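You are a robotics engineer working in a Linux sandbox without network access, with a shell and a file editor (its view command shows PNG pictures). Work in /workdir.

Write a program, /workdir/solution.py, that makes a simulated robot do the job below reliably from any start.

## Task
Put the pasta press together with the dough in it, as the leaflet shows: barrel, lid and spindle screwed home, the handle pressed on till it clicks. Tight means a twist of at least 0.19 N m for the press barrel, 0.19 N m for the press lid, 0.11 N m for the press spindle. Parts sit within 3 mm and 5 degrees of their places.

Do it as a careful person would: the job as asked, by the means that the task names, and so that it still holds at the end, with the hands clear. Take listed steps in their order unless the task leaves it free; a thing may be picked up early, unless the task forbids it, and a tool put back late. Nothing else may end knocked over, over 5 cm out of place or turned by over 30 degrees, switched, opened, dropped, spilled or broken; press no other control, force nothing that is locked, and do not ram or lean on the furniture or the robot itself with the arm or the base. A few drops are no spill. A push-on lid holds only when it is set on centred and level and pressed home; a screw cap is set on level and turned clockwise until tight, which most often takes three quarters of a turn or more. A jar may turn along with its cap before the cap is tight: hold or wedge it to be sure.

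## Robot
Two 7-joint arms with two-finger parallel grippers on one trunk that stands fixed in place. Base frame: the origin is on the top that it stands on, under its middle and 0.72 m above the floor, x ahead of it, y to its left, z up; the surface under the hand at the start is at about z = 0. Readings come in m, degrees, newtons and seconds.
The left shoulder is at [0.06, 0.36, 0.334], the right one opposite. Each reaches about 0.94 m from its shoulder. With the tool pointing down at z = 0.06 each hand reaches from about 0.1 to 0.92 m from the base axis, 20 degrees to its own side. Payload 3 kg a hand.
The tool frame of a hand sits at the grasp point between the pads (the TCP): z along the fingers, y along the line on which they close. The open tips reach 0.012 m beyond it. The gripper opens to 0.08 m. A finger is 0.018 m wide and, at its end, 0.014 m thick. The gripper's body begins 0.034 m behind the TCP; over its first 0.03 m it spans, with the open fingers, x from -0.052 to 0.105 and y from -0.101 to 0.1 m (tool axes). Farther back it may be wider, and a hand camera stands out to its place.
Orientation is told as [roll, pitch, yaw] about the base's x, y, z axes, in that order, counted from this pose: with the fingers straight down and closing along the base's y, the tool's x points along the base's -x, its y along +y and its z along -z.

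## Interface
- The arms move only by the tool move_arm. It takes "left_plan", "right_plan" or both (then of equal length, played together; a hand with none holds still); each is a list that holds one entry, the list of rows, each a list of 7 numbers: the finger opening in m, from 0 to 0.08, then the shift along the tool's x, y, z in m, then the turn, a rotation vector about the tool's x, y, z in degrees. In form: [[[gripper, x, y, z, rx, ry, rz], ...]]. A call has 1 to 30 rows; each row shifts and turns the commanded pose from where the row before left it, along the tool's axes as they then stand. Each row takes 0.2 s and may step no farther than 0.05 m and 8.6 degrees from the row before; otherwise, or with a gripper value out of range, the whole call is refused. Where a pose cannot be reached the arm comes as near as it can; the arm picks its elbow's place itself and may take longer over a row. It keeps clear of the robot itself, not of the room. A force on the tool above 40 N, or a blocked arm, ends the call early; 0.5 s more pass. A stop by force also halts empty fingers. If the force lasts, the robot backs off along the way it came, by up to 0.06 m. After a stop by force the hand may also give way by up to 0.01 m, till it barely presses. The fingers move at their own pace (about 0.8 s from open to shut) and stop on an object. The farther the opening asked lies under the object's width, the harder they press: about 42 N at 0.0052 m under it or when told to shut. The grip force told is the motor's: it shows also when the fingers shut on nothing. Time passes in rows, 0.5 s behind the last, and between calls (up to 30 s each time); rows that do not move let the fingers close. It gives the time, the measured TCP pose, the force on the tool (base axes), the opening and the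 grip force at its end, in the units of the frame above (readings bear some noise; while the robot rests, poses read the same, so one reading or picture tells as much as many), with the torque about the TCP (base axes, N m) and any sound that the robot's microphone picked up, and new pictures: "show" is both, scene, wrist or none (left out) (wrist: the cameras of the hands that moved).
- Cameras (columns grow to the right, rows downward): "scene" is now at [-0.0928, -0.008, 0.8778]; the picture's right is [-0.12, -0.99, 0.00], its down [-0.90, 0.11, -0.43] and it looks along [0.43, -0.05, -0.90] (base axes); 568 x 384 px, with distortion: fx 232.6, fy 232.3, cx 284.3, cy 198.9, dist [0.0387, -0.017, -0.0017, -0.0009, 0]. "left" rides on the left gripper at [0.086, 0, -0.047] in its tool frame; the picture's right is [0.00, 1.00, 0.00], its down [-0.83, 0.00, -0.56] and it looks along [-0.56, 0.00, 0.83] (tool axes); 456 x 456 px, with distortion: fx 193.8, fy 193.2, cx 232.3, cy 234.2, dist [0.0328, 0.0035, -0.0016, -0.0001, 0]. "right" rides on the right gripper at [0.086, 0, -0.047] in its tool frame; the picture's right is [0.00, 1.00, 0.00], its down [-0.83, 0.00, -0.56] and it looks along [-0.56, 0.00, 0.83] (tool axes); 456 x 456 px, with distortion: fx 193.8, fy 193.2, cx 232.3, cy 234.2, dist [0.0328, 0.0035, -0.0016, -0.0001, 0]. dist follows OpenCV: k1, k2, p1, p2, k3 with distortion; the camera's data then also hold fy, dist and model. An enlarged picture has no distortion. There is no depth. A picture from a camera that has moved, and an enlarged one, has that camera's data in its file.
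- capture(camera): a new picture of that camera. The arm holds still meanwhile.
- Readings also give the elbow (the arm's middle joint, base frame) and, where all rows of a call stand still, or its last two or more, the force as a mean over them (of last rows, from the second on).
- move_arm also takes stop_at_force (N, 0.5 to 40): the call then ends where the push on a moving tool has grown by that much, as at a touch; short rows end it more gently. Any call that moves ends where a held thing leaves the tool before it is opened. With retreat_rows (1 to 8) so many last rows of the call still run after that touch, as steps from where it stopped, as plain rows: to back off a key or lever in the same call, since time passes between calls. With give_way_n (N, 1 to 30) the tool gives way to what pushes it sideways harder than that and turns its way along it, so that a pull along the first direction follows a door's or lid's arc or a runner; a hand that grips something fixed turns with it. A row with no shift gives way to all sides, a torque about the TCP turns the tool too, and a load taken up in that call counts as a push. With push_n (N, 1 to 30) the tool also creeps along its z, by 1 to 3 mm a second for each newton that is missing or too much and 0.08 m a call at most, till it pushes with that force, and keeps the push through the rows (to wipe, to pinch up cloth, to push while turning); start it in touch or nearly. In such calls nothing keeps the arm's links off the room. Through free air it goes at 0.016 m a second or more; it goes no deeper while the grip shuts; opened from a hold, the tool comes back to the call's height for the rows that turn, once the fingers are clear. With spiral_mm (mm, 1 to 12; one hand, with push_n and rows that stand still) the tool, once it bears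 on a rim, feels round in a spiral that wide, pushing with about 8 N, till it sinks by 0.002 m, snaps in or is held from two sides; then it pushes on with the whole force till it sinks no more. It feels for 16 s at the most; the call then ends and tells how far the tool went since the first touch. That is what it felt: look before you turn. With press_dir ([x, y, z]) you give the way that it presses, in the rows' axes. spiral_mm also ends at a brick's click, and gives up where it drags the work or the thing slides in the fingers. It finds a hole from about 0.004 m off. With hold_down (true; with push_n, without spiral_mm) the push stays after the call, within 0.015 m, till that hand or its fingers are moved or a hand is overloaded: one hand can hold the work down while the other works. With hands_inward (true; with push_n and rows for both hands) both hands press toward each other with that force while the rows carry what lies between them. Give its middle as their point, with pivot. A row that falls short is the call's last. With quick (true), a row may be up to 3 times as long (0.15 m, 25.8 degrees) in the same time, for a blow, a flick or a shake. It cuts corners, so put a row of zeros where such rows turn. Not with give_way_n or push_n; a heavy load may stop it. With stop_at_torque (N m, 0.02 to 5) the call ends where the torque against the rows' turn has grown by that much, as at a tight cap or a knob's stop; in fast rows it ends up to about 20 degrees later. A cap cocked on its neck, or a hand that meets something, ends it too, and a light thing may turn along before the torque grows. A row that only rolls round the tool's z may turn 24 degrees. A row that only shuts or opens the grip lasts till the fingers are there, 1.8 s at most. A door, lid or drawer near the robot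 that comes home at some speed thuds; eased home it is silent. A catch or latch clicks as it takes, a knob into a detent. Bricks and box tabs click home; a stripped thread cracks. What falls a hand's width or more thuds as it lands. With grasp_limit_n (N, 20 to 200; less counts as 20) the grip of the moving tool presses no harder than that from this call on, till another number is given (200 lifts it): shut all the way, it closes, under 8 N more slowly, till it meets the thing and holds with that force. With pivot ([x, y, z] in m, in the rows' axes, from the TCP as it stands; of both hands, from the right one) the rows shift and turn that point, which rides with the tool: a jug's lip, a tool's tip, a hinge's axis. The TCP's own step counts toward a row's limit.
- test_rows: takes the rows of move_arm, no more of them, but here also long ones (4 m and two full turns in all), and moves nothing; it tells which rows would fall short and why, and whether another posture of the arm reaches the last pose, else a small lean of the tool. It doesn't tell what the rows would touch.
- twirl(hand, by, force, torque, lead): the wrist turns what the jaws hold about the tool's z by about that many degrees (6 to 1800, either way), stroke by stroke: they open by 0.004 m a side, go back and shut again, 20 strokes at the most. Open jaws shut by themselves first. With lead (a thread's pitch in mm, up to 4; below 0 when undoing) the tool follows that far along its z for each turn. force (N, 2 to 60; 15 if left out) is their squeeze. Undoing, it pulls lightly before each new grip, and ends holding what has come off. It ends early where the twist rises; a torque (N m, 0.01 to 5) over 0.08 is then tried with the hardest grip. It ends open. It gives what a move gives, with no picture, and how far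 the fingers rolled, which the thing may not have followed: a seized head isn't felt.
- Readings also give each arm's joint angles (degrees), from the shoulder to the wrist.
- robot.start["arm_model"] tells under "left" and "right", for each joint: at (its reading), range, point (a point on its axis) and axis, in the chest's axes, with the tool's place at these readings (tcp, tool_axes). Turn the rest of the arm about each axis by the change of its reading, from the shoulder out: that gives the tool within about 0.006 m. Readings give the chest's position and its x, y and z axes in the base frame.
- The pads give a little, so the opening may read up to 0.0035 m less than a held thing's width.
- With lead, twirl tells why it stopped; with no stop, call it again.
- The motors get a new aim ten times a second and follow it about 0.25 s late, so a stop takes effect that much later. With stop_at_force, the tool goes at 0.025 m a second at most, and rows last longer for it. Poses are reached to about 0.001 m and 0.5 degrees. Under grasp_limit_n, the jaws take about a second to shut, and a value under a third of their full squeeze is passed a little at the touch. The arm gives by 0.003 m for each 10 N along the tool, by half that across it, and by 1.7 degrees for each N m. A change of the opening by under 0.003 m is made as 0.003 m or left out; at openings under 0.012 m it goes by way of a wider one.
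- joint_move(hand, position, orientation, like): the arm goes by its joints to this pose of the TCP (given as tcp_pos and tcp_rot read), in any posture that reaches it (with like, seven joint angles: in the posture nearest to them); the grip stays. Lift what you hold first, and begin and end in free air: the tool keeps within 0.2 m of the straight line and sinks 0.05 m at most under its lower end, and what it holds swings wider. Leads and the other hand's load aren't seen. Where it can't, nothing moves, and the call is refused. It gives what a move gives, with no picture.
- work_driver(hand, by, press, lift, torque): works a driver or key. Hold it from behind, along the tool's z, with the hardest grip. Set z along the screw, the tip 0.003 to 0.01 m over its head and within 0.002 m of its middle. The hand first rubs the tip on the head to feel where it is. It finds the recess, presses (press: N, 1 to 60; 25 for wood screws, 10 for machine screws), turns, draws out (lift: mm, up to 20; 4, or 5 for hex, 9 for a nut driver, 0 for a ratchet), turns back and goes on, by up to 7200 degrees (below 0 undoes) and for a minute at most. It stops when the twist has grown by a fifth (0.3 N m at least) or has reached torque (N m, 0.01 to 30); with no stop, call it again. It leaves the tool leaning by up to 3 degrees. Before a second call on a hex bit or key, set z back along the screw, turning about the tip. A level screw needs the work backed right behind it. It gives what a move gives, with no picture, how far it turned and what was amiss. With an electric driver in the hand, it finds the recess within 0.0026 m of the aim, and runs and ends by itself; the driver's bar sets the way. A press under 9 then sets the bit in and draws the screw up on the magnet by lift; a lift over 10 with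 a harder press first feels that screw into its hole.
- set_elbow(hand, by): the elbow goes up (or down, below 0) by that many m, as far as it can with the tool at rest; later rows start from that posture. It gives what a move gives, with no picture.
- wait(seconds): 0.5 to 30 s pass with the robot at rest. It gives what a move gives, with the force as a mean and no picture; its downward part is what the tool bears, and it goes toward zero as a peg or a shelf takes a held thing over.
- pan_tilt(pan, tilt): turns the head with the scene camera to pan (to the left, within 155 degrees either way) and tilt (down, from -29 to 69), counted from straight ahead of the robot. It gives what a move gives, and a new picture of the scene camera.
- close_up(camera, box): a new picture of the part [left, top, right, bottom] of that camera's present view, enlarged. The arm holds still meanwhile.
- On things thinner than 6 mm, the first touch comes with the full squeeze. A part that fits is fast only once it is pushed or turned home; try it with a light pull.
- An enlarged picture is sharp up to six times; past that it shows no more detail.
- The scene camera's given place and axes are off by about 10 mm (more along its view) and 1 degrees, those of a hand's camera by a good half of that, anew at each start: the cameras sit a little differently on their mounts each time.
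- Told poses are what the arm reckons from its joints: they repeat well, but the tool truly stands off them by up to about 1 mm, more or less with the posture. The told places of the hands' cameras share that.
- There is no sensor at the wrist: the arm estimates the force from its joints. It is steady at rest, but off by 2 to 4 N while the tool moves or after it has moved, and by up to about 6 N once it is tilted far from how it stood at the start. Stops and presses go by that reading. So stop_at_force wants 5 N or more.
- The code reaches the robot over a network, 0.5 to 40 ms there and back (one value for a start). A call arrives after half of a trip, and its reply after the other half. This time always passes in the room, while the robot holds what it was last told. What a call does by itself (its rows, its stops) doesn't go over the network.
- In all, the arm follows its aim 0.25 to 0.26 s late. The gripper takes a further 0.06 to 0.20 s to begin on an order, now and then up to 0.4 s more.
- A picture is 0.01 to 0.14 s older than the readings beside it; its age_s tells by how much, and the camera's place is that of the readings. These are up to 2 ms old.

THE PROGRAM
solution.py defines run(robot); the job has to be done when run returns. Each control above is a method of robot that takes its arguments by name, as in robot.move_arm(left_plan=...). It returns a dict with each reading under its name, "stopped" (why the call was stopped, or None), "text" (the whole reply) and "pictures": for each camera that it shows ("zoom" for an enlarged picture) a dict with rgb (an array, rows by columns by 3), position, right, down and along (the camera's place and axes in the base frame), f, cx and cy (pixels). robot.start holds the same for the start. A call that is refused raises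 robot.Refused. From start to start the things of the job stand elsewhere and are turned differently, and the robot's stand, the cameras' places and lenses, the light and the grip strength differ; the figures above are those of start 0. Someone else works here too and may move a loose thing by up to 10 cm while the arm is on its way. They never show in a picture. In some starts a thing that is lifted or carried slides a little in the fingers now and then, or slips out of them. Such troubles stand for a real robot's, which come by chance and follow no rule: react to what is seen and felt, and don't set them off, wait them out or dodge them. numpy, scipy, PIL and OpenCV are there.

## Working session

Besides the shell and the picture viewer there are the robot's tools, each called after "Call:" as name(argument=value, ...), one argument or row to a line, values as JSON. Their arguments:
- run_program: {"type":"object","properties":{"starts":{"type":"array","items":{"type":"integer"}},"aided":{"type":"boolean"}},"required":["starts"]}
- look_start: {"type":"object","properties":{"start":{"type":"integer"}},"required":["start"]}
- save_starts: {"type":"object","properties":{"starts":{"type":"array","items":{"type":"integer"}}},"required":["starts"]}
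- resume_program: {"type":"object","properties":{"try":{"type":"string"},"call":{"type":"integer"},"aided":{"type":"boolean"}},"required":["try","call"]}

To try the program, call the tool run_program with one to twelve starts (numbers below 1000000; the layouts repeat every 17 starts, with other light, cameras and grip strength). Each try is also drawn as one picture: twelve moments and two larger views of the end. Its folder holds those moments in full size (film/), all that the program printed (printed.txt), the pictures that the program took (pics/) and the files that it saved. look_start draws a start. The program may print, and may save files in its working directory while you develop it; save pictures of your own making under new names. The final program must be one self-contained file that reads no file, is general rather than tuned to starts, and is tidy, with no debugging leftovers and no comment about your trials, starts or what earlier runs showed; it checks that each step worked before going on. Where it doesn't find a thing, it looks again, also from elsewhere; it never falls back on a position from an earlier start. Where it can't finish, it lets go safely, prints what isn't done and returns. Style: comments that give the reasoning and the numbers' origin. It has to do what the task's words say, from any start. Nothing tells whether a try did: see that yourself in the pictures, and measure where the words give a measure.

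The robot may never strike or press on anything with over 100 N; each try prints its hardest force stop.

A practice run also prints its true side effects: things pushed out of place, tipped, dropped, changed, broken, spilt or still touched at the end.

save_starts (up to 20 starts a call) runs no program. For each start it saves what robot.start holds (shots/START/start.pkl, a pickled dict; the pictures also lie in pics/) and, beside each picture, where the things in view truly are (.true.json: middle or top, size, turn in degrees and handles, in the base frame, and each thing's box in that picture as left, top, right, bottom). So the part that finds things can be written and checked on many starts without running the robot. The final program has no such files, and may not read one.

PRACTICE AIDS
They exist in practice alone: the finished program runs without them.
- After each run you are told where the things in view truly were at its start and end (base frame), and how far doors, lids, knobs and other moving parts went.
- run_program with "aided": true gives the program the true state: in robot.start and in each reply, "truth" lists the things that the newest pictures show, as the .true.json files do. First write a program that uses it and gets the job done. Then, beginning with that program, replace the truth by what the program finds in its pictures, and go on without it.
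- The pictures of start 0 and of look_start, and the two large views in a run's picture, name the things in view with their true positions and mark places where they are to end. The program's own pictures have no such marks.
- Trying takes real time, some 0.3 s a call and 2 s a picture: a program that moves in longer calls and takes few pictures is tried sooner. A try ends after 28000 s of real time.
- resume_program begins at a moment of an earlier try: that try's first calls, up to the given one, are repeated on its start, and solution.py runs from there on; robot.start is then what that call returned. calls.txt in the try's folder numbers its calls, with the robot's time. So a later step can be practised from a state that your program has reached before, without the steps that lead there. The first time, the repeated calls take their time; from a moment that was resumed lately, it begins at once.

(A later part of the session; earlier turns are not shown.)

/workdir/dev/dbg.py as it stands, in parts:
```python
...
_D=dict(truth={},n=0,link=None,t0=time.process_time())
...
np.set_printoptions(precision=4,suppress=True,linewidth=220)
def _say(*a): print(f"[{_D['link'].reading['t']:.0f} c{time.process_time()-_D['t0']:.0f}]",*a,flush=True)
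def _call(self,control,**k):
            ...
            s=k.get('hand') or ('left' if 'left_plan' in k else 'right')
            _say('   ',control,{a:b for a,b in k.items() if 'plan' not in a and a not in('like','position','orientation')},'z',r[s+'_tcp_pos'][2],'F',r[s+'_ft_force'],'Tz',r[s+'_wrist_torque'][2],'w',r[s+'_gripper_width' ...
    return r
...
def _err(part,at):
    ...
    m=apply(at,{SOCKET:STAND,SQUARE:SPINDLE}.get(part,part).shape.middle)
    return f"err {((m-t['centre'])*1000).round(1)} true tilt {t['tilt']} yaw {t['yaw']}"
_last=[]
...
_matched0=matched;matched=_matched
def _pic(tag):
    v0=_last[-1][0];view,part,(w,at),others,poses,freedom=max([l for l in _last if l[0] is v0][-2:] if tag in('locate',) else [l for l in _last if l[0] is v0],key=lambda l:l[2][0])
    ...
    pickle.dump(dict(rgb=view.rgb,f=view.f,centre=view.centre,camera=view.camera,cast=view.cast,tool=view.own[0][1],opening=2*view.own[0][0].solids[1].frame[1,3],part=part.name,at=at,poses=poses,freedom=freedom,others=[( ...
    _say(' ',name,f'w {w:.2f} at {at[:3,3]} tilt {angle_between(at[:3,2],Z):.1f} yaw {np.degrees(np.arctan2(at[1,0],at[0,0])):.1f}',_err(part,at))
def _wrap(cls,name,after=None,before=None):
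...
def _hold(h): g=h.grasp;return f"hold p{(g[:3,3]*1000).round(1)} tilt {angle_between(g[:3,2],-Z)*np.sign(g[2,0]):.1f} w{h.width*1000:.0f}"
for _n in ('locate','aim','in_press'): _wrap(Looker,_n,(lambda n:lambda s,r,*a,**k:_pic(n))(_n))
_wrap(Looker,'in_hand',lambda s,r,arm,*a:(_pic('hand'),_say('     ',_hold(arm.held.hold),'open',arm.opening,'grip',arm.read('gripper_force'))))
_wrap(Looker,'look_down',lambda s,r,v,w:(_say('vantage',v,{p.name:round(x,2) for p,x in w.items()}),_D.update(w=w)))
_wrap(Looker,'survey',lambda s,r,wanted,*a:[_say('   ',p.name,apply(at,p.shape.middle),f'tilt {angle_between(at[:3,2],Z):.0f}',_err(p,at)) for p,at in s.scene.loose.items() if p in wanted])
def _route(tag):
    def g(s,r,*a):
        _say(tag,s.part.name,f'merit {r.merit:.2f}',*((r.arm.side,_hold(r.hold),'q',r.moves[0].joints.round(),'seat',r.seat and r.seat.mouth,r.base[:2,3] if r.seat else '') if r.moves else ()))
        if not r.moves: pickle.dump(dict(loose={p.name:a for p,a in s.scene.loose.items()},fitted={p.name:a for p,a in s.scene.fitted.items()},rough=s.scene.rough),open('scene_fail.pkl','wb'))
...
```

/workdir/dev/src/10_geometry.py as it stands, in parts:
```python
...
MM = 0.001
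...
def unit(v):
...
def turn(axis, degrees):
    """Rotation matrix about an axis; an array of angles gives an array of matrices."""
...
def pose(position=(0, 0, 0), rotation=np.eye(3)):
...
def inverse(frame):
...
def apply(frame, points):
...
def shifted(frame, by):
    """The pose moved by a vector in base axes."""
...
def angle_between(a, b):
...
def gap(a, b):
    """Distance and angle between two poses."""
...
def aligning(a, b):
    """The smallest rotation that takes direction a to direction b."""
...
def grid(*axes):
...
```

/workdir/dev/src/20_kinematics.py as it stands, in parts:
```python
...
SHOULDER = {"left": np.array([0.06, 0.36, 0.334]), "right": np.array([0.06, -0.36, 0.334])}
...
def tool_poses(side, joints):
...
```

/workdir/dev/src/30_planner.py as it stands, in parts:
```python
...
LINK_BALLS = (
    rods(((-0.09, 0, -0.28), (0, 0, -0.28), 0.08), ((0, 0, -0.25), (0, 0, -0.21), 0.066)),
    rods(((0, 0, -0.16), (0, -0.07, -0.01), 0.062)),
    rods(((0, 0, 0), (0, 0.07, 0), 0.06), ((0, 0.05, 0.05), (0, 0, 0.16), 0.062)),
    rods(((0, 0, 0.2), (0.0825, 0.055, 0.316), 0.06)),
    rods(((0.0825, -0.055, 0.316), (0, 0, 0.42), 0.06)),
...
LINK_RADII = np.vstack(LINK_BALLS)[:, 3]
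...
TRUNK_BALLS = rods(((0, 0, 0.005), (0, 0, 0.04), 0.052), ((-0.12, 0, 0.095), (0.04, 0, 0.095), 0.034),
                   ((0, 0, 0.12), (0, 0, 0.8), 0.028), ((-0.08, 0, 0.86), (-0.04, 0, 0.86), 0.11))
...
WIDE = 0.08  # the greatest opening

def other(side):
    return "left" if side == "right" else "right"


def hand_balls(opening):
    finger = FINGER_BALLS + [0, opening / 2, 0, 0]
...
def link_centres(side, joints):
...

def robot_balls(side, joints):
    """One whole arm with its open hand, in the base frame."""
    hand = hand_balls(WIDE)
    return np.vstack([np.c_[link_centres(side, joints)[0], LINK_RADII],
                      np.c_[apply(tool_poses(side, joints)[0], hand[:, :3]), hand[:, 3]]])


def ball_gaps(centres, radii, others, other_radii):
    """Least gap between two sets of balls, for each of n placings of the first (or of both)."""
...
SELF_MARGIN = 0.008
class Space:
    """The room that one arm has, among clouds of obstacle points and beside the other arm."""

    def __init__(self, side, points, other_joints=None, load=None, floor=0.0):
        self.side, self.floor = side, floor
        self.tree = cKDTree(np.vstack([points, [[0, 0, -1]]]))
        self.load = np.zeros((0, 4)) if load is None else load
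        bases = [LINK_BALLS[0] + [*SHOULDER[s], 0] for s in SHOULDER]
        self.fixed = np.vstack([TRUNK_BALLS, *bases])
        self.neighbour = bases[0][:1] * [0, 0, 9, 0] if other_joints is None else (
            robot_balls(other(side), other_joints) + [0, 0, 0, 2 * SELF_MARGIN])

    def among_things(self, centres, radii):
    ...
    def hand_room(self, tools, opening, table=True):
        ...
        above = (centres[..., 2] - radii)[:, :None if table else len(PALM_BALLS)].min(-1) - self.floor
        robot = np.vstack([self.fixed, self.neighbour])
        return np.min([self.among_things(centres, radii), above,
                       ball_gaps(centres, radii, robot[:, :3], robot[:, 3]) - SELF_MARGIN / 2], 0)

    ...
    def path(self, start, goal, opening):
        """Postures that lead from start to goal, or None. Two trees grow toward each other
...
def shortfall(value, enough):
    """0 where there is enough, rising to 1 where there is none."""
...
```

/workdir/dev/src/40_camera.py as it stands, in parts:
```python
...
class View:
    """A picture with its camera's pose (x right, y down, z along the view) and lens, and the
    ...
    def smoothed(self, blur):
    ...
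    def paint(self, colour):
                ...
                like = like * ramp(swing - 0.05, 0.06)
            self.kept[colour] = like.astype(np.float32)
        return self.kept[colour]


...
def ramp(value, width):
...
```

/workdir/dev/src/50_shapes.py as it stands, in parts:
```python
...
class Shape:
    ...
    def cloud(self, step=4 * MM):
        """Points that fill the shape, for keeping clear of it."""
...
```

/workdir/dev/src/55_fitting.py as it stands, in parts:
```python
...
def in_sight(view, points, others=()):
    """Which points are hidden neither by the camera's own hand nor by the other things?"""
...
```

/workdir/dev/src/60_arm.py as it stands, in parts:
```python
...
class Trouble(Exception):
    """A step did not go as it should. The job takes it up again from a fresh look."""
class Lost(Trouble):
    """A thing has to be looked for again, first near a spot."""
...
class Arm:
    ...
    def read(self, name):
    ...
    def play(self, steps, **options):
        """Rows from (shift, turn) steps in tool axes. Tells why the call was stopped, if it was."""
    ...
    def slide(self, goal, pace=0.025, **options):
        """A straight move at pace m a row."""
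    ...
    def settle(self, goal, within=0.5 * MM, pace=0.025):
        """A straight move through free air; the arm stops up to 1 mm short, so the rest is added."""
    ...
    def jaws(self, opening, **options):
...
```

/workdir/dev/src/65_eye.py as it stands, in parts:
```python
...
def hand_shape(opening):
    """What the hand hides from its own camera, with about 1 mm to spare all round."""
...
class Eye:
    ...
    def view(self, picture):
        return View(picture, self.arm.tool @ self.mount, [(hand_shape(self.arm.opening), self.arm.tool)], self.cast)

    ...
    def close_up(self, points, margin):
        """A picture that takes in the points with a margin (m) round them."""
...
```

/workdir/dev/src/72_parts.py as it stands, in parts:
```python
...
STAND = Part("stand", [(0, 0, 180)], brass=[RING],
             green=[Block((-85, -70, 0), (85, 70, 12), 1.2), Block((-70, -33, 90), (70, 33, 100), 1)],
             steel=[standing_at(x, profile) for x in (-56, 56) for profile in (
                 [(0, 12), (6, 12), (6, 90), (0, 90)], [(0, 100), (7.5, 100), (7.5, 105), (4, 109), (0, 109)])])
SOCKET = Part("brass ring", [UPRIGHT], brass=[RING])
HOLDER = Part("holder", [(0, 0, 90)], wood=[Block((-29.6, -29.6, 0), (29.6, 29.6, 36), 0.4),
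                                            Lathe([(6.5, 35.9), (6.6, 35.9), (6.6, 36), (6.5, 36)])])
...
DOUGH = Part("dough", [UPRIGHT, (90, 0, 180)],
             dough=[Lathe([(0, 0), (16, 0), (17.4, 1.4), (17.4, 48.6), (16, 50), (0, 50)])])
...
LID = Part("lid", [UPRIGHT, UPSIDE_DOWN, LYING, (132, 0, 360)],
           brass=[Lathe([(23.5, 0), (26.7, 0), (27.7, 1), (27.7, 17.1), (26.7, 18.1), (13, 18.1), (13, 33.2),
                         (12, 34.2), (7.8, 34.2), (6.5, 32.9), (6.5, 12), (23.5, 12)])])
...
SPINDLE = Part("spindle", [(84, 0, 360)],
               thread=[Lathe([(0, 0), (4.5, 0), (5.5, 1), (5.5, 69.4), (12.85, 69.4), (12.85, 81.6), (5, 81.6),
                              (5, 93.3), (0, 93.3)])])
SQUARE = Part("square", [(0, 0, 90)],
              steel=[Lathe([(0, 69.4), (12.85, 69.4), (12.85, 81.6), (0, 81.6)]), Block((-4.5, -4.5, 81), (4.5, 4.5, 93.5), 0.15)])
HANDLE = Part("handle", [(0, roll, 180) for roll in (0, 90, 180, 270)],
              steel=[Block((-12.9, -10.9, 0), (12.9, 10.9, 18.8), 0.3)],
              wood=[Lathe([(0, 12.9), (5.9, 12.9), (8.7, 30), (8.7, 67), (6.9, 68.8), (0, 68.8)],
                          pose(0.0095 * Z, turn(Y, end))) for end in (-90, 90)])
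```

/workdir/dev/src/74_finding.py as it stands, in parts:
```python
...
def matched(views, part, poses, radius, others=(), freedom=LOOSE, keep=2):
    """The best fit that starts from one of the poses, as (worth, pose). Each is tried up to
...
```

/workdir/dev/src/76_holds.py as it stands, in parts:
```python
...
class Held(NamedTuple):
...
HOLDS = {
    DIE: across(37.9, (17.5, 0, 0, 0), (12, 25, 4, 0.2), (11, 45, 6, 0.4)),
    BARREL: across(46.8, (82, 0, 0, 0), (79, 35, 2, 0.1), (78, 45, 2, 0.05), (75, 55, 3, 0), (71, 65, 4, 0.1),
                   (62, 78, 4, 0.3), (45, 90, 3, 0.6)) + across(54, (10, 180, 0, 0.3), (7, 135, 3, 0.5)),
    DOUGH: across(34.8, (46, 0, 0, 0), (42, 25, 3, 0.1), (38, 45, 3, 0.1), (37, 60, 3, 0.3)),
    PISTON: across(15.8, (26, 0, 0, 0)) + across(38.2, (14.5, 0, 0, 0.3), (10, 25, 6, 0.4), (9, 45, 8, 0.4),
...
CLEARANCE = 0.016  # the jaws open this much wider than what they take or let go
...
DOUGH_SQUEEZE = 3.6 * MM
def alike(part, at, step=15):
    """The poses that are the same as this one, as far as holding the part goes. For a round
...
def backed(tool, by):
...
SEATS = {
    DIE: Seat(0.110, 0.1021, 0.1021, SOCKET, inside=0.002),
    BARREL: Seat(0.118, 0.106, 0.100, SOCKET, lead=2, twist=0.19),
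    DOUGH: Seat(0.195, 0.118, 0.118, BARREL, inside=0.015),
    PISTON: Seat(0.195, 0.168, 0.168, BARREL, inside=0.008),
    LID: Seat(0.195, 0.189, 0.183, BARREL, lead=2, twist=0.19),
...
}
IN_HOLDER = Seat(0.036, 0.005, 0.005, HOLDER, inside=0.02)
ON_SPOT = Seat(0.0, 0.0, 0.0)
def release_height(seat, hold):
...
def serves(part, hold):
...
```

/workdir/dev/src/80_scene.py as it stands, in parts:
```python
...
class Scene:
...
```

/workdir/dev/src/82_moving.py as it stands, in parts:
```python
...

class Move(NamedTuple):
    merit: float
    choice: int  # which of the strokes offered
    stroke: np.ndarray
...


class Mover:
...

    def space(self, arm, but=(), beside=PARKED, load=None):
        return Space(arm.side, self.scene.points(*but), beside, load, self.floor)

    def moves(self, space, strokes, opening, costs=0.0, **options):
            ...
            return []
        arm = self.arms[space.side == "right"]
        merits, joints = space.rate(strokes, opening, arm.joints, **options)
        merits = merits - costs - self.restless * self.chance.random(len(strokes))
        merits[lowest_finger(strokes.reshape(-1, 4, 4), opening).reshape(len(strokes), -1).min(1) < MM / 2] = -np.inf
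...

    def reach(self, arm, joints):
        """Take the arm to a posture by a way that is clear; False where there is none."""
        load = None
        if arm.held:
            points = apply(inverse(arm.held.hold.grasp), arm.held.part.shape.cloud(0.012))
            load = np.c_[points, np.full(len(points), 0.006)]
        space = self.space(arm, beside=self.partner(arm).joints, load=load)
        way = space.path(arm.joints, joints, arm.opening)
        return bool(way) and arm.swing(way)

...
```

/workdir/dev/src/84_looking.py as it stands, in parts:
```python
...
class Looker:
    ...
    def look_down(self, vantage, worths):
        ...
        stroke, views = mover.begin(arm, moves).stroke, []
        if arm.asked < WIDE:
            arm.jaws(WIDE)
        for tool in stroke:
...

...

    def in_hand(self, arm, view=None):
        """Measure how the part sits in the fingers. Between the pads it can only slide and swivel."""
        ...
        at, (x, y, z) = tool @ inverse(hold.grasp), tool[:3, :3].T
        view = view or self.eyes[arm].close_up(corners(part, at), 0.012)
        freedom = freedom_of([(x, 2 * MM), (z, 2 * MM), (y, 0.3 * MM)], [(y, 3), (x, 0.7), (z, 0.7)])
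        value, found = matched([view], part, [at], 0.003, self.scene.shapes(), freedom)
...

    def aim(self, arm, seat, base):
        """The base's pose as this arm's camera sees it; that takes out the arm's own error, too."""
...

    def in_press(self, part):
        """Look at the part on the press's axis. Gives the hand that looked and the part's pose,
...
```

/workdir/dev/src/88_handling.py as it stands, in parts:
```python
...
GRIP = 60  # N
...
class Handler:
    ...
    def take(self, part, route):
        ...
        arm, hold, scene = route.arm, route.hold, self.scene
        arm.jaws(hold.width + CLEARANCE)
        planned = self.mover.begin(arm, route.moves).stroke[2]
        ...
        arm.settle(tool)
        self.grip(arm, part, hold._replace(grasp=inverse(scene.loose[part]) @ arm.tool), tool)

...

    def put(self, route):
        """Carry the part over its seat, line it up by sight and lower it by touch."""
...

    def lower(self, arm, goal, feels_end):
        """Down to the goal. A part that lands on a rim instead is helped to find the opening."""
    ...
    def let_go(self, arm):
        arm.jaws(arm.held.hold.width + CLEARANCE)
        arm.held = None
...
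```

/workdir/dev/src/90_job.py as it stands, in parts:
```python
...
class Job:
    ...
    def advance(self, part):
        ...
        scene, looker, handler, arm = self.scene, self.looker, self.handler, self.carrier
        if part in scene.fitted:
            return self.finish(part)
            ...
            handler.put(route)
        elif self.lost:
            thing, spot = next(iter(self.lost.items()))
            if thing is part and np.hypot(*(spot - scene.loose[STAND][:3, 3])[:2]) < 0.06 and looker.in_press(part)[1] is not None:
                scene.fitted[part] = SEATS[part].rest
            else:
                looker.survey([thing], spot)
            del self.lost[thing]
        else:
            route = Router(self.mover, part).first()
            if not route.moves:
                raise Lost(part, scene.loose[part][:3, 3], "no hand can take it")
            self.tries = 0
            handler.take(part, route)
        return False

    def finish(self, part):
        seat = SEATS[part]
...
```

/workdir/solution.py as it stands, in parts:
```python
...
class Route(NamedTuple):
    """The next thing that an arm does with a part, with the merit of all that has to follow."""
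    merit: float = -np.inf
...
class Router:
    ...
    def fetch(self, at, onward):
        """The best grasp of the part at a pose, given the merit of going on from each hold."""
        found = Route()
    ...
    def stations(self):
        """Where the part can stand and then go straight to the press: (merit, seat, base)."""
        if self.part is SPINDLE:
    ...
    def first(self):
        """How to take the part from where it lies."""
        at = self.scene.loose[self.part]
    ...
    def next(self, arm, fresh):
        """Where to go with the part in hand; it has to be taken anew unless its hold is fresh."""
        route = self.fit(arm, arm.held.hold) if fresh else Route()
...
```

View /tmp/a.png

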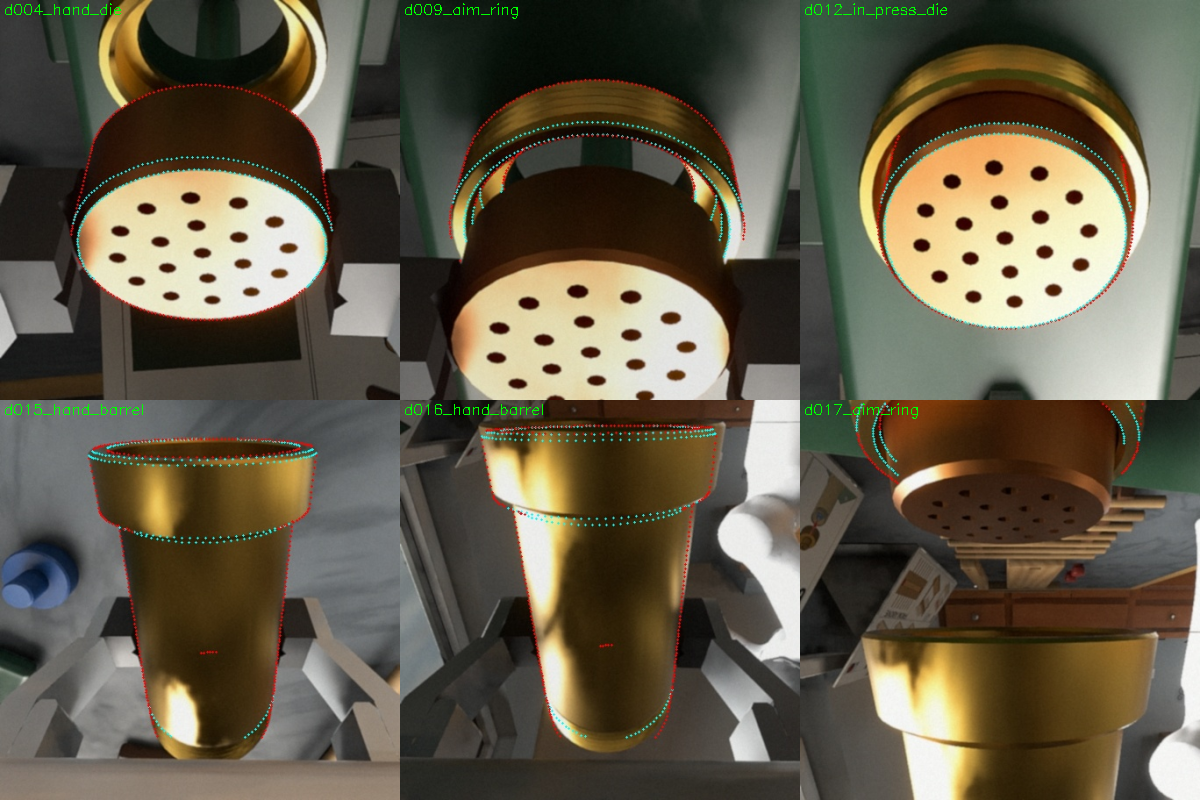

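```bash
cd /workdir/dev; cat d3.py; python3 - <<'E'
import re
def sub(f,a,b,n=1):
    s=open('src/'+f).read();assert a in s,(f,a);open('src/'+f,'w').write(s.replace(a,b,n))
sub('40_camera.py','''            self.kept[colour] = like.astype''','''            if colour in ("brass", "bronze"):  # where metal mirrors the lamp, its colour is burnt out
                like = np.maximum(like, 0.6 * ramp(self.smoothed(0.7)[..., 0] - 235, 20))
            self.kept[colour] = like.astype''')
sub('65_eye.py','''        return View(picture, self.arm.tool @ self.mount, [(hand_shape(self.arm.opening), self.arm.tool)], self.cast)''',
'''        arm = self.arm
        load = [(arm.held.part.shape, arm.tool @ inverse(arm.held.hold.grasp))] if arm.held else []
        return View(picture, arm.tool @ self.mount, [(hand_shape(arm.opening), arm.tool), *load], self.cast)''')
sub('84_looking.py','''        if arm.asked < WIDE:
            arm.jaws(WIDE)''','''        if arm.asked < WIDE and not arm.held:
            arm.jaws(WIDE)''')
sub('84_looking.py','''    def in_hand(self, arm, view=None):''','''    def in_hand(self, arm):''')
sub('84_looking.py','''        view = view or self.eyes[arm].close_up(corners(part, at), 0.012)
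''','''        view = self.eyes[arm].close_up(corners(part, at), 0.012)
        view.own = view.own[:1]
''')
s=open('src/84_looking.py').read()
a=s.index('    def aim(');b=s.index('    def in_press(')
s=s[:a]+'''    def aim(self, arm, seat, base, least=0.0):
        """The base's pose as this arm's camera sees it; that takes out the arm's own error, too.
        It stays as it is where less than the least share of the guide's edges is in sight."""
        scene, guide, eye = self.scene, seat.guide, self.eyes[arm]
        owner = OWNER.get(guide, guide)
        lift = pose(scene.fitted.get(owner, 0) * Z)
        at, others = pose(base[:3, 3] * [1, 1, 0], base[:3, :3]) @ lift, scene.shapes(owner)
        whole = eye.view(eye.lens)
        edges = apply(at, guide.shape.edges(apply(inverse(at), whole.eye), 2 * MM)[0])
        if in_sight(whole, edges, others).mean() < least:
            return base
        view = eye.close_up(edges, 0.01)
        starts = [at @ pose(rotation=turn(Z, a)) for a in (range(0, 90, 6) if guide is SQUARE else [0])]
        value, at = matched([view], guide, starts, 0.005, others, ON_AXIS, 4)
        if value < FAINT:
            raise Lost(HOLDER if guide is HOLDER else STAND, base[:3, 3], f"the {guide.name} is not where it was")
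        return at @ inverse(lift)

'''+s[b:]
open('src/84_looking.py','w').write(s)
sub('76_holds.py','''IN_HOLDER =''','''OWNER = {SOCKET: STAND, SQUARE: SPINDLE}  # guides that are only a piece of a thing
IN_HOLDER =''')
sub('30_planner.py','''    def __init__(self, side, points, other_joints=None, load=None, floor=0.0):''','''    def __init__(self, side, points, neighbour, load, floor):''')
sub('30_planner.py','''        self.load = np.zeros((0, 4)) if load is None else load
        bases = [LINK_BALLS[0] + [*SHOULDER[s], 0] for s in SHOULDER]
        self.fixed = np.vstack([TRUNK_BALLS, *bases])
        self.neighbour = bases[0][:1] * [0, 0, 9, 0] if other_joints is None else (
            robot_balls(other(side), other_joints) + [0, 0, 0, 2 * SELF_MARGIN])
''','''        self.load = load  # balls in tool axes
        self.robot = np.vstack([TRUNK_BALLS, *(LINK_BALLS[0] + [*s, 0] for s in SHOULDER.values()), neighbour])
''')
s=open('src/30_planner.py').read()
s=s.replace("        robot = np.vstack([self.fixed, self.neighbour])\n","").replace("robot[:, :3], robot[:, 3]","self.robot[:, :3], self.robot[:, 3]")
open('src/30_planner.py','w').write(s)
sub('30_planner.py','''def robot_balls(side, joints):
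    """One whole arm with its open hand, in the base frame."""
    hand = hand_balls(WIDE)
    return np.vstack([np.c_[link_centres(side, joints)[0], LINK_RADII],
                      np.c_[apply(tool_poses(side, joints)[0], hand[:, :3]), hand[:, 3]]])
''','''def placed(frame, balls):
    return np.c_[apply(frame, balls[:, :3]), balls[:, 3]]


def link_balls(side, joints):
    return np.c_[link_centres(side, joints)[0], LINK_RADII]


def robot_balls(side, joints):
    """One whole arm with its open hand, in the base frame."""
    return np.vstack([link_balls(side, joints), placed(tool_poses(side, joints)[0], hand_balls(WIDE))])
''')
sub('30_planner.py','''def other(side):
    return "left" if side == "right" else "right"


''','')
sub('82_moving.py','''    def space(self, arm, but=(), beside=PARKED, load=None):
        return Space(arm.side, self.scene.points(*but), beside, load, self.floor)
''','''    def space(self, arm, but=(), beside=None, load=NO_LOAD):
        """The arm's room beside the other arm's balls, by default those of its parked posture."""
        beside = robot_balls(self.partner(arm).side, PARKED) if beside is None else beside
        return Space(arm.side, self.scene.points(*but), beside + [0, 0, 0, SELF_MARGIN], load, self.floor)
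''')
sub('82_moving.py','''        load = None
        if arm.held:
            points = apply(inverse(arm.held.hold.grasp), arm.held.part.shape.cloud(0.012))
            load = np.c_[points, np.full(len(points), 0.006)]
        space = self.space(arm, beside=self.partner(arm).joints, load=load)
        way = space.path(arm.joints, joints, arm.opening)
''','''        partner = self.partner(arm)
        beside = np.vstack([robot_balls(partner.side, partner.joints), placed(partner.tool, load_balls(partner.held))])
        way = self.space(arm, beside=beside, load=load_balls(arm.held)).path(arm.joints, joints, arm.opening)
''')
sub('82_moving.py','''

class Move(''','''NO_LOAD = np.zeros((0, 4))


def load_balls(held):
    if not held:
        return NO_LOAD
    points = apply(inverse(held.hold.grasp), held.part.shape.cloud(0.012))
    return np.c_[points, np.full(len(points), 0.006)]


class Move(''')
E
cat > src/86_routes.py <<'E'
# ------------------------------------------ choosing how a part gets to the press

STAND_OFF, HOVER, LIFT = 0.07, 0.025, 0.04  # before a grasp, over a seat, after a grasp
DETOUR = 2.0  # the merit that it costs to let go of a part on the way
MEETINGS = grid((0.3, 0.42), (-0.2, 0, 0.2), (0.2, 0.34))  # places where both hands can reach in sideways


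class Route(NamedTuple):
    """The next thing that an arm does with a part, with the merit of all that has to follow."""
    merit: float = -np.inf
    arm: Optional[Arm] = None
    hold: Optional[Hold] = None
    moves: tuple = ()
    seat: Optional[Seat] = None  # in putting: the seat, and the pose of what bears it
    base: Optional[np.ndarray] = None
    taker: Optional["Route"] = None  # in handing over: what the other arm does


def best(routes):
    return max(routes, key=lambda route: route.merit, default=Route())


def jaw_room(hold):
    return min(hold.width + CLEARANCE, WIDE)


class Router:
    """Weighs the ways of one part, for the table as it now is. Where no hold does for both taking
    it and fitting it, it is stood upright on the way and taken again, or passed to the other hand."""

    def __init__(self, mover, part):
        self.mover, self.scene, self.part = mover, mover.scene, part
        self.spaces = {arm: mover.space(arm, (part,)) for arm in mover.arms}
        self.fittings = {}

    def take(self, arm, hold, at):
        tools = [frame @ hold.grasp for frame in alike(self.part, at)]
        strokes = [[backed(t, STAND_OFF), backed(t, STAND_OFF / 3), t, shifted(t, LIFT * Z)]
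                   for t in tools if t[2, 2] < -0.15]
        moves = self.mover.moves(self.spaces[arm], strokes, jaw_room(hold), hold.cost)
        return Route(moves[0].merit, arm, hold, moves) if moves else Route()

    def put(self, arm, hold, seat, base, attitude=np.eye(4)):
        """Each stroke passes the pose for looking at the seat, the one over it, the one in it and the retreat."""
        height = release_height(seat, hold)
        if height is None or (attitude @ hold.grasp)[2, 2] > 0.05:
            return Route()
        tools = base @ pose(rotation=turn(Z, np.arange(0, 360, 15))) @ attitude @ hold.grasp
        over, down = shifted(tools, (seat.mouth + HOVER) * Z), shifted(tools, height * Z)
        # The handle's own arm would hide the square below it, so that is looked at from one side.
        look = backed(over, 0.035) @ pose(0.035 * Y * (self.part is HANDLE))
        # The fingers come within 2 mm of a bore's rim by design, so that is no obstacle.
        space = self.mover.space(arm, (self.part, seat.guide)) if seat.inside else self.spaces[arm]
        moves = self.mover.moves(space, np.stack([look, over, down, backed(down, 0.04)], 1), jaw_room(hold),
                                 spin=(-50, 50) if seat.guide is SQUARE or seat.guide is LID else (0, 0),
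                                 least=-MM if seat.guide is SOCKET else MM)
        return Route(moves[0].merit, arm, hold, moves, seat, base) if moves else Route()

    def fit(self, arm, hold):
        key = arm, hold.grasp.tobytes()
        if key not in self.fittings:
            self.fittings[key] = (self.put(arm, hold, SEATS[self.part], self.scene.loose[STAND])
                                  if serves(self.part, hold) else Route())
        return self.fittings[key]

    def fetch(self, at, onward):
        """The best grasp of the part at a pose, given the merit of going on from each hold."""
        found = Route()
        for hold, arm in itertools.product(sorted(HOLDS[self.part], key=lambda h: h.cost), self.mover.arms):
            if -hold.cost - 0.5 < found.merit:  # two good moves cost 0.5; this hold cannot win any more
                break
            if onward == self.fit and not serves(self.part, hold):
                continue
            route = self.take(arm, hold, at)
            if route.merit - 0.25 > found.merit:
                found = best([found, route._replace(merit=route.merit + onward(arm, hold).merit)])
        return found

    @functools.cached_property
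    def stations(self):
        """Where the part can stand and then go straight to the press: (merit, seat, base)."""
        if self.part is SPINDLE:
            places = [(IN_HOLDER, self.scene.loose[HOLDER])] if HOLDER in self.scene.loose else []
        else:
            places = [(ON_SPOT, spot) for spot in self.scene.spots(self.part)]
        return [(self.fetch(shifted(base, seat.rest * Z), self.fit).merit, seat, base) for seat, base in places]

    def stand_up(self, arm, hold):
        found = Route()
        for merit, seat, base in sorted(self.stations, key=lambda s: -s[0]):
            if merit - DETOUR - 0.25 > found.merit:
                route = self.put(arm, hold, seat, base)
                found = best([found, route._replace(merit=route.merit + merit - DETOUR)])
        return found

    def lay_down(self, arm, hold):
        """Any way of getting the part safely out of the hand."""
        attitudes = [rest @ pose(rotation=turn(Z, half)) for rest, _ in self.part.rests[:3] for half in (0, 180)]
        attitude = min(attitudes, key=lambda a: (a @ hold.grasp)[2, 2])  # the hand most nearly from above
        return best(self.put(arm, hold, ON_SPOT, spot, attitude) for spot in self.scene.spots(self.part))

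    def hand_over(self, arm, hold):
        """Of the holds in which the other hand gets on, the best that leaves room between the hands."""
        taker, giver, offers = self.mover.partner(arm), hand_balls(jaw_room(hold)), []
        giver = np.vstack([placed(backed(hold.grasp, by), giver) for by in (0, 0.02)])
        for take in HOLDS[self.part]:
            if angle_between(take.grasp[:3, 2], -Z) > 50:
                continue
            hand, grasps = hand_balls(jaw_room(take)), np.array(alike(self.part, np.eye(4), 45)) @ take.grasp
            rooms = np.min([ball_gaps(apply(backed(grasps, by), hand[:, :3]), hand[:, 3], giver[:, :3], giver[:, 3])
                            for by in (0, 0.02)], 0)
            if rooms.max() > 3 * MM:
                onward = self.fit(taker, take).merit
                onward = onward if np.isfinite(onward) else self.stand_up(taker, take).merit
                offers += [(onward - take.cost - shortfall(room, 0.015), take, grasp)
                           for room, grasp in zip(rooms, grasps) if room > max(rooms.max() - 2 * MM, 3 * MM)]
        offers = sorted((offer for offer in offers if np.isfinite(offer[0])), key=lambda offer: -offer[0])
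        return best(self.meet(arm, hold, take, grasp, merit - 1.5 * DETOUR) for merit, take, grasp in offers[:2])

    def meet(self, arm, hold, take, grasp, merit):
        """A pose of the part in the air at which each hand comes from its own side."""
        mover, taker = self.mover, self.mover.partner(arm)
        crosswise = aligning(unit(hold.grasp[:3, 2] - grasp[:3, 2]), -np.sign(SHOULDER[arm.side][1]) * Y)
        frames = pose(MEETINGS[:, None], turn(Y, np.arange(0, 360, 30)) @ crosswise).reshape(-1, 4, 4)
        frames = frames @ pose(-self.part.shape.middle)
        giving = np.stack([frames @ hold.grasp, backed(frames @ hold.grasp, 0.06)], 1)
        taking = np.stack([backed(frames @ grasp, STAND_OFF), frames @ grasp], 1)
        apart = {move.choice: move.merit for move in mover.moves(self.spaces[taker], taking, jaw_room(take))}
        gives = [move for move in mover.moves(self.spaces[arm], giving, jaw_room(hold)) if move.choice in apart]
        for give in sorted(gives, key=lambda move: -move.merit - apart[move.choice])[:6]:
            space = mover.space(taker, (self.part,), link_balls(arm.side, give.joints))
            for move in mover.moves(space, taking[[give.choice]], jaw_room(take)):
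                return Route(merit + give.merit + move.merit, arm, hold, [give], taker=Route(0, taker, take, [move]))
        return Route()

    def choose(self, weigh):
        """The ways on, from the plainest; a longer one is weighed only where it may be better."""
        route = Route()
        for onward, enough in ((self.fit, -DETOUR - 1.5), (self.stand_up, -4 * DETOUR), (self.hand_over, 0)):
            route = best([route, weigh(onward)])
            if route.merit > enough:
                break
        return route

    def first(self):
        """How to take the part from where it lies."""
        return self.choose(lambda onward: self.fetch(self.scene.loose[self.part], onward))

    def next(self, arm, fresh):
        """Where to go with the part in hand; it has to be taken anew unless its hold is fresh."""
        hold = arm.held.hold
        route = self.choose(lambda onward: onward(arm, hold) if fresh or onward != self.fit else Route())
        return route if route.moves else self.lay_down(arm, hold)
E
python3 - <<'E'
s=open('/workdir/dev/src/88_handling.py').read()
a=s.index('    def put(');b=s.index('    def lower(')
s=s[:a]+'''    def hand_over(self, route):
        giver, taker, part = route.arm, route.taker.arm, route.arm.held.part
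        self.mover.begin(giver, route.moves)
        self.looker.in_hand(giver)
        taker.jaws(jaw_room(route.taker.hold))
        planned = self.mover.begin(taker, route.taker.moves, alone=False).stroke[1]
        # The part may have slid on the way; the grasp goes with it.
        tool = giver.tool @ inverse(giver.held.hold.grasp) @ route.hold.grasp @ inverse(route.moves[0].stroke[0]) @ planned
        if gap(tool, planned)[0] > 0.006 or gap(tool, planned)[1] > 8:
            raise Trouble(f"the {part.name} has slid in the fingers")
        taker.settle(backed(tool, 0.04), MM)
        if not self.feel(taker, tool, 3 * MM, 8):
            taker.slide(backed(tool, STAND_OFF))
            raise Trouble(f"the fingers met something on the way to the {part.name}")
        self.grip(taker, part, route.taker.hold)
        self.let_go(giver)
        self.looker.in_hand(taker)

    def put(self, route):
        """Carry the part over its seat, line it up by sight and lower it by touch."""
        arm, seat, looker = route.arm, route.seat, self.looker
        part, base = arm.held.part, route.base
        stroke = self.mover.begin(arm, route.moves).stroke
        # The part's pose on the base, at height 0.
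        frame = shifted(stroke[1] @ inverse(route.hold.grasp), -(seat.mouth + HOVER) * Z - base[:3, 3])

        def tool_at(height):
            return shifted(frame, base[:3, 3] + height * Z) @ arm.held.hold.grasp

        for step, clear in enumerate((HOVER, 5 * MM, 5 * MM, 5 * MM, 5 * MM)):
            looker.in_hand(arm)
            if seat is SEATS[part] and not serves(part, arm.held.hold) or release_height(seat, arm.held.hold) is None:
                raise Trouble(f"the {part.name} has slid in the fingers")
            if seat.guide:
                base = looker.aim(arm, seat, base, 0.45 * (step > 0))
            if seat.guide is SQUARE:
                frame = min(pose(rotation=base[:3, :3] @ turn(Z, np.arange(0, 360, 90))), key=lambda f: gap(f, frame)[1])
            goal = tool_at(seat.mouth + clear)
            if gap(goal, arm.tool)[0] < 0.8 * MM and gap(goal, arm.tool)[1] < 1:
                break
            arm.settle(goal, 0.3 * MM, 0.008)
        self.lower(arm, tool_at(release_height(seat, arm.held.hold)), feels_end=not seat.inside)
        if seat is SEATS[part]:
            self.scene.loose[STAND] = pose(base[:3, 3] * [1, 1, 0], route.base[:3, :3])
            self.scene.fitted[part] = seat.rest
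        else:
            self.scene.loose[part] = shifted(frame, base[:3, 3] * [1, 1, 0] + seat.rest * Z)
        if not (seat is SEATS[part] and part in (SPINDLE, HANDLE)):
            self.let_go(arm)

'''+s[b:]
a=s.index('        self.grip(arm, part, hold._replace');b=s.index('    def hand_over(')
s=s[:a]+'''        self.grip(arm, part, hold._replace(grasp=inverse(scene.loose[part]) @ arm.tool))
        # Out of the holder, the spindle has to rise by the depth of the hole first.
        upright = scene.loose.pop(part)[2, 2] > 0.9
        arm.settle(shifted(tool, (LIFT + IN_HOLDER.mouth * (part is SPINDLE and upright)) * Z), 3 * MM, 0.012)
        self.looker.in_hand(arm)

    def grip(self, arm, part, hold):
        arm.jaws(hold.width - DOUGH_SQUEEZE if part is DOUGH else 0, grasp_limit_n=GRIP)
        arm.play(np.zeros((2, 6)))
        arm.held = Held(part, hold)
        if not self.holding(arm):
            self.let_go(arm)
            raise Trouble(f"the fingers missed the {part.name}")

'''+s[b:]
s=s.replace('arm.jaws(hold.width + CLEARANCE)','arm.jaws(jaw_room(hold))').replace('arm.jaws(arm.held.hold.width + CLEARANCE)','arm.jaws(jaw_room(arm.held.hold))')
open('/workdir/dev/src/88_handling.py','w').write(s)
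s=open('/workdir/dev/src/90_job.py').read()
a=s.index('        if part in scene.fitted:');b=s.index('        else:\n            route = Router(self.mover, part).first()')
s=s[:a]+'''        if self.lost:
            thing, spot = next(iter(self.lost.items()))
            if thing is part and np.hypot(*(spot - scene.loose[STAND][:3, 3])[:2]) < 0.06 and looker.in_press(part)[1] is not None:
                scene.fitted[part] = SEATS[part].rest
            else:
                looker.survey([thing], spot)
            del self.lost[thing]
        elif part in scene.fitted:
            return self.finish(part)
        elif arm:
            route = Router(self.mover, part).next(arm, self.tries < 3)
            if not route.moves:
                raise Trouble("there is no place to put it")
            self.tries = 0 if route.taker else self.tries + 1
            (handler.hand_over if route.taker else handler.put)(route)
'''+s[b:]
open('/workdir/dev/src/90_job.py','w').write(s)
s=open('/workdir/dev/dbg.py').read()
s=s.replace('''def _say(*a): print(f"[{_D['link'].reading['t']:.0f} c{time.process_time()-_D['t0']:.0f}]",*a,flush=True)''','''_log=[];_print=print
def _say(*a):
    if not _log: _log.append(open('log.txt','w'))
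    _print(f"[{_D['link'].reading['t']:.0f} c{time.process_time()-_D['t0']:.0f}]",*a,flush=True,file=_log[0])
def print(*a):
    _say('>>>',*a);_D['np']=_D.get('np',0)+1
    if _D['np']>40: _print('too many troubles');raise SystemExit
    if 'not done' in str(a[0]): _print(*a)''')
s=s.replace("extra[:260])","extra.split(' | ',1)[-1].replace('the commanded pose now lies on the row','').replace('the force on the tool changed by as much as was asked','touch')[:200])").replace("round(x,2) for p,x","round(float(x),2) for p,x")
s=s.replace("for _n in ('locate','aim','in_press'): _wrap(Looker,_n,(lambda n:lambda s,r,*a,**k:_pic(n))(_n))","for _n in ('locate','aim','in_press'): _wrap(Looker,_n,(lambda n:lambda s,r,*a,**k:_last and _pic(n))(_n),lambda *a,**k:_last.clear())")
s=s.replace("if r.seat else '') if r.moves","if r.seat else '','HANDOVER '+_hold(r.taker.hold) if r.taker else '') if r.moves")
s=s.replace("(_pic('hand'),_say('     ',_hold(arm.held.hold),'open',arm.opening,'grip',arm.read('gripper_force')))","_pic('hand',_hold(arm.held.hold),'open',arm.opening,'grip',arm.read('gripper_force'))").replace("def _pic(tag):","def _pic(tag,*more):").replace("yaw {np.degrees(np.arctan2(at[1,0],at[0,0])):.1f}',_err(part,at))","yaw {np.degrees(np.arctan2(at[1,0],at[0,0])):.0f}',_err(part,at),*more)")
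s=s.replace("true tilt {t['tilt']} yaw {t['yaw']}","true {t['tilt']}/{t['yaw']:.0f}")
open('/workdir/dev/dbg.py','w').write(s)
E
./build.sh dbg.py
```

```text
from sv import *
import sys
for n in map(int,sys.argv[1:]) if len(sys.argv)>1 else sorted(logs()):
    L=load(n);t0=time.time();line=f'{n:2d}'
    for name,part in NAMES.items():
        c=np.array(L['T'][name]['centre']);F=[];rank=-1
        for st in L['st']:
            seen=[]
            for w,a in search(st['views'],part,[.33,st['y']],.3):
                m=apply(a,part.shape.middle)
                if any(np.linalg.norm(m-s)<.02 for s in seen) or w<.25: continue
                seen.append(m)
                if np.linalg.norm(m-c)<.02: rank=len(seen)-1 if rank<0 else min(rank,len(seen)-1)
                v=max(st['zv'],key=lambda v:min(v.project(m).min(),456-v.project(m).max()))
                if not v.shows(v.project(m),15): 
                    if np.linalg.norm(m-c)<.02: F.append((w,a))
                    continue
                F+=search([v],part,m,.02)
        d=np.array([np.linalg.norm(apply(a,part.shape.middle)-c) for w,a in F]);w=np.array([f[0] for f in F])
        if not len(F): line+=' NONE|';continue
        good=d<0.02;b=np.argmax(np.where(good,w,-1));tl=angle_between(F[b][1][:3,2],Z)-L['T'][name]['tilt']
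        line+=f" {part.name[:3]}{rank} {w[b]*good[b]*100:2.0f}/{max(w[~good],default=0)*100:2.0f} {d[b]*1000:.0f}{'' if abs(tl)<8 else ' T%.0f'%tl}|"
    print(line,round(time.time()-t0),flush=True)
```

Call:
run_program(
  starts=[0,1,2,4],
  aided=true,
)

```text
start 0: the program ran to its end; ended at 1306 s after 725 calls; force stops 0; side effects: none; picture: runs/028_start0/film.png
truly, at the start (base frame, m): pasta press stand middle [0.389, -0.037, 0.055], turned -11.0 degrees; bronze pasta die middle [0.307, 0.162, 0.008], turned 10.0 degrees; pasta dough middle [0.444, 0.216, 0.025], turned -94.0 degrees; press piston middle [0.247, 0.04, 0.013], turned 76.0 degrees; press barrel middle [0.184, 0.125, 0.026], turned 20.0 degrees; press lid middle [0.218, -0.228, 0.017], turned 100.0 degrees; press spindle middle [0.505, -0.192, 0.011], turned 117.0 degrees; press handle middle [0.179, -0.098, 0.01], turned 156.0 degrees; pasta press leaflet middle [0.643, 0.084, 0.118], turned -92.0 degrees; dough board middle [0.42, 0.16, 0.005], turned -86.0 degrees; drying rod middle [0.345, 0.269, 0.017], turned -90.0 degrees; drying rod middle [0.35, 0.309, 0.017], turned -90.0 degrees; spindle holder middle [0.36, -0.18, 0.018], turned -90.0 degrees; drying rod middle [0.348, 0.349, 0.017], turned -90.0 degrees; drying rod middle [0.355, 0.389, 0.017], turned -90.0 degrees; rod rest middle [0.35, 0.388, 0.01], turned -90.0 degrees
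truly, at the end (base frame, m): pasta press stand middle [0.388, -0.038, 0.055], turned -17.0 degrees; bronze pasta die middle [0.388, -0.038, 0.11], turned 19.0 degrees; pasta dough middle [0.39, -0.037, 0.143], turned -104.0 degrees; press piston middle [0.387, -0.038, 0.181], turned 55.0 degrees; press barrel middle [0.388, -0.038, 0.148], turned 30.0 degrees; press lid middle [0.388, -0.038, 0.201], turned 147.0 degrees; press spindle middle [0.388, -0.038, 0.241], turned -31.0 degrees; press handle middle [0.179, -0.098, 0.01], turned 156.0 degrees
not done: handle

start 1: the program ran to its end; ended at 1211 s after 734 calls; force stops 0; side effects: none; picture: runs/028_start1/film.png
truly, at the start (base frame, m): pasta press stand middle [0.413, 0.015, 0.055], turned -175.0 degrees; bronze pasta die middle [0.127, 0.097, 0.008], turned 121.0 degrees; pasta dough middle [0.456, -0.104, 0.025], turned 119.0 degrees; press piston middle [0.102, -0.008, 0.013], turned 5.0 degrees; press barrel middle [0.267, 0.146, 0.026], turned 98.0 degrees; press lid middle [0.233, -0.218, 0.017], turned -118.0 degrees; press spindle middle [0.183, -0.174, 0.011], turned -83.0 degrees; press handle middle [0.132, -0.095, 0.01], turned -169.0 degrees; pasta press leaflet middle [0.654, 0.042, 0.118], turned -90.0 degrees; drip pan middle [0.428, -0.39, 0.013], turned -90.0 degrees; spindle holder middle [0.36, -0.18, 0.018], turned -90.0 degrees; notched rail middle [0.322, -0.39, 0.036], turned -90.0 degrees; dough board middle [0.42, 0.16, 0.005], turned -86.0 degrees; notched rail middle [0.267, -0.39, 0.036], turned -90.0 degrees
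truly, at the end (base frame, m): pasta press stand middle [0.412, 0.012, 0.055], turned 171.0 degrees; bronze pasta die middle [0.411, 0.012, 0.11], turned -39.0 degrees; pasta dough middle [0.456, -0.104, 0.025], turned 119.0 degrees; press piston middle [0.102, -0.008, 0.013], turned 5.0 degrees; press barrel middle [0.412, 0.012, 0.148], turned -84.0 degrees; press lid middle [0.233, -0.218, 0.017], turned -118.0 degrees; press spindle middle [0.183, -0.174, 0.011], turned -83.0 degrees; press handle middle [0.132, -0.095, 0.01], turned -169.0 degrees; dough board middle [0.42, 0.16, 0.005], turned -86.0 degrees; pasta press leaflet middle [0.654, 0.042, 0.118], turned -90.0 degrees; spindle holder middle [0.36, -0.18, 0.018], turned -90.0 degrees; drying rod middle [0.345, 0.269, 0.017], turned -90.0 degrees; drying rod middle [0.35, 0.309, 0.017], turned -90.0 degrees; drying rod middle [0.348, 0.349, 0.017], turned -90.0 degrees; rack handle middle [0.209, -0.33, 0.045], turned 0.0 degrees; drying rod middle [0.355, 0.389, 0.017], turned -90.0 degrees
too many troubles

start 2: the program ran to its end; ended at 1033 s after 750 calls; force stops 0; side effects: none; picture: runs/028_start2/film.png
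truly, at the start (base frame, m): pasta press stand middle [0.385, -0.088, 0.055], turned -3.0 degrees; bronze pasta die middle [0.247, -0.211, 0.008], turned 175.0 degrees; pasta dough middle [0.272, 0.025, 0.025], turned 173.0 degrees; press piston middle [0.161, -0.266, 0.013], turned -140.0 degrees; press barrel middle [0.182, -0.027, 0.026], turned 180.0 degrees; press lid middle [0.258, -0.29, 0.017], turned -119.0 degrees; press spindle middle [0.425, -0.228, 0.01], turned 174.0 degrees; press handle middle [0.1, -0.173, 0.01], turned 18.0 degrees; pasta press leaflet middle [0.635, -0.105, 0.118], turned -87.0 degrees; dough board middle [0.42, 0.06, 0.005], turned -86.0 degrees; spindle holder middle [0.36, -0.28, 0.018], turned -90.0 degrees; drying rod middle [0.345, 0.169, 0.017], turned -90.0 degrees; drying rod middle [0.35, 0.209, 0.017], turned -90.0 degrees; drying rod middle [0.348, 0.249, 0.017], turned -90.0 degrees; notched rail middle [0.322, -0.49, 0.036], turned -90.0 degrees; drip pan middle [0.428, -0.49, 0.013], turned -90.0 degrees
truly, at the end (base frame, m): pasta press stand middle [0.384, -0.089, 0.055], turned -6.0 degrees; pasta dough middle [0.384, -0.087, 0.143], turned -85.0 degrees; press piston middle [0.161, -0.266, 0.013], turned -140.0 degrees; press barrel middle [0.384, -0.089, 0.148], turned 144.0 degrees; press lid middle [0.258, -0.29, 0.017], turned -119.0 degrees; press spindle middle [0.425, -0.228, 0.01], turned 174.0 degrees; press handle middle [0.1, -0.173, 0.01], turned 18.0 degrees; rack handle middle [0.209, -0.43, 0.045], turned 0.0 degrees; spindle holder middle [0.36, -0.28, 0.018], turned -90.0 degrees; notched rail middle [0.267, -0.49, 0.036], turned -90.0 degrees; rail holder middle [0.265, -0.49, 0.01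], turned -90.0 degrees; notched rail middle [0.322, -0.49, 0.036], turned -90.0 degrees; rack handle middle [0.209, -0.55, 0.045], turned 0.0 degrees; drip pan middle [0.428, -0.49, 0.013], turned -90.0 degrees; dough board middle [0.422, 0.058, 0.005], turned -86.0 degrees
too many troubles

start 4: the program ran to its end; ended at 659 s after 417 calls; force stops 0; side effects: none; picture: runs/028_start4/film.png
truly, at the start (base frame, m): pasta press stand middle [0.315, 0.084, 0.055], turned -90.0 degrees; bronze pasta die middle [0.191, 0.17, 0.008], turned 145.0 degrees; pasta dough middle [0.473, 0.118, 0.025], turned 101.0 degrees; press piston middle [0.449, -0.029, 0.013], turned 153.0 degrees; press barrel middle [0.143, 0.071, 0.026], turned 123.0 degrees; press lid middle [0.265, 0.278, 0.017], turned -47.0 degrees; press spindle middle [0.471, -0.112, 0.011], turned 49.0 degrees; press handle middle [0.231, -0.092, 0.01], turned -61.0 degrees; dough board middle [0.42, 0.26, 0.005], turned -86.0 degrees; pasta press leaflet middle [0.657, 0.092, 0.118], turned -91.0 degrees; drying rod middle [0.345, 0.369, 0.017], turned -90.0 degrees; drip pan middle [0.428, -0.29, 0.013], turned -90.0 degrees; drying rod middle [0.35, 0.409, 0.017], turned -90.0 degrees; drying rod middle [0.348, 0.449, 0.017], turned -90.0 degrees; notched rail middle [0.322, -0.29, 0.036], turned -90.0 degrees; drying rod middle [0.355, 0.489, 0.017], turned -90.0 degrees
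truly, at the end (base frame, m): pasta press stand middle [0.315, 0.084, 0.055], turned -90.0 degrees; bronze pasta die middle [0.315, 0.084, 0.11], turned -171.0 degrees; pasta dough middle [0.473, 0.118, 0.025], turned 101.0 degrees; press piston middle [0.449, -0.029, 0.013], turned 153.0 degrees; press barrel middle [0.143, 0.071, 0.026], turned 123.0 degrees; press lid middle [0.265, 0.278, 0.017], turned -47.0 degrees; press spindle middle [0.471, -0.112, 0.011], turned 49.0 degrees; press handle middle [0.231, -0.092, 0.01], turned -61.0 degrees
not done: barrel
```

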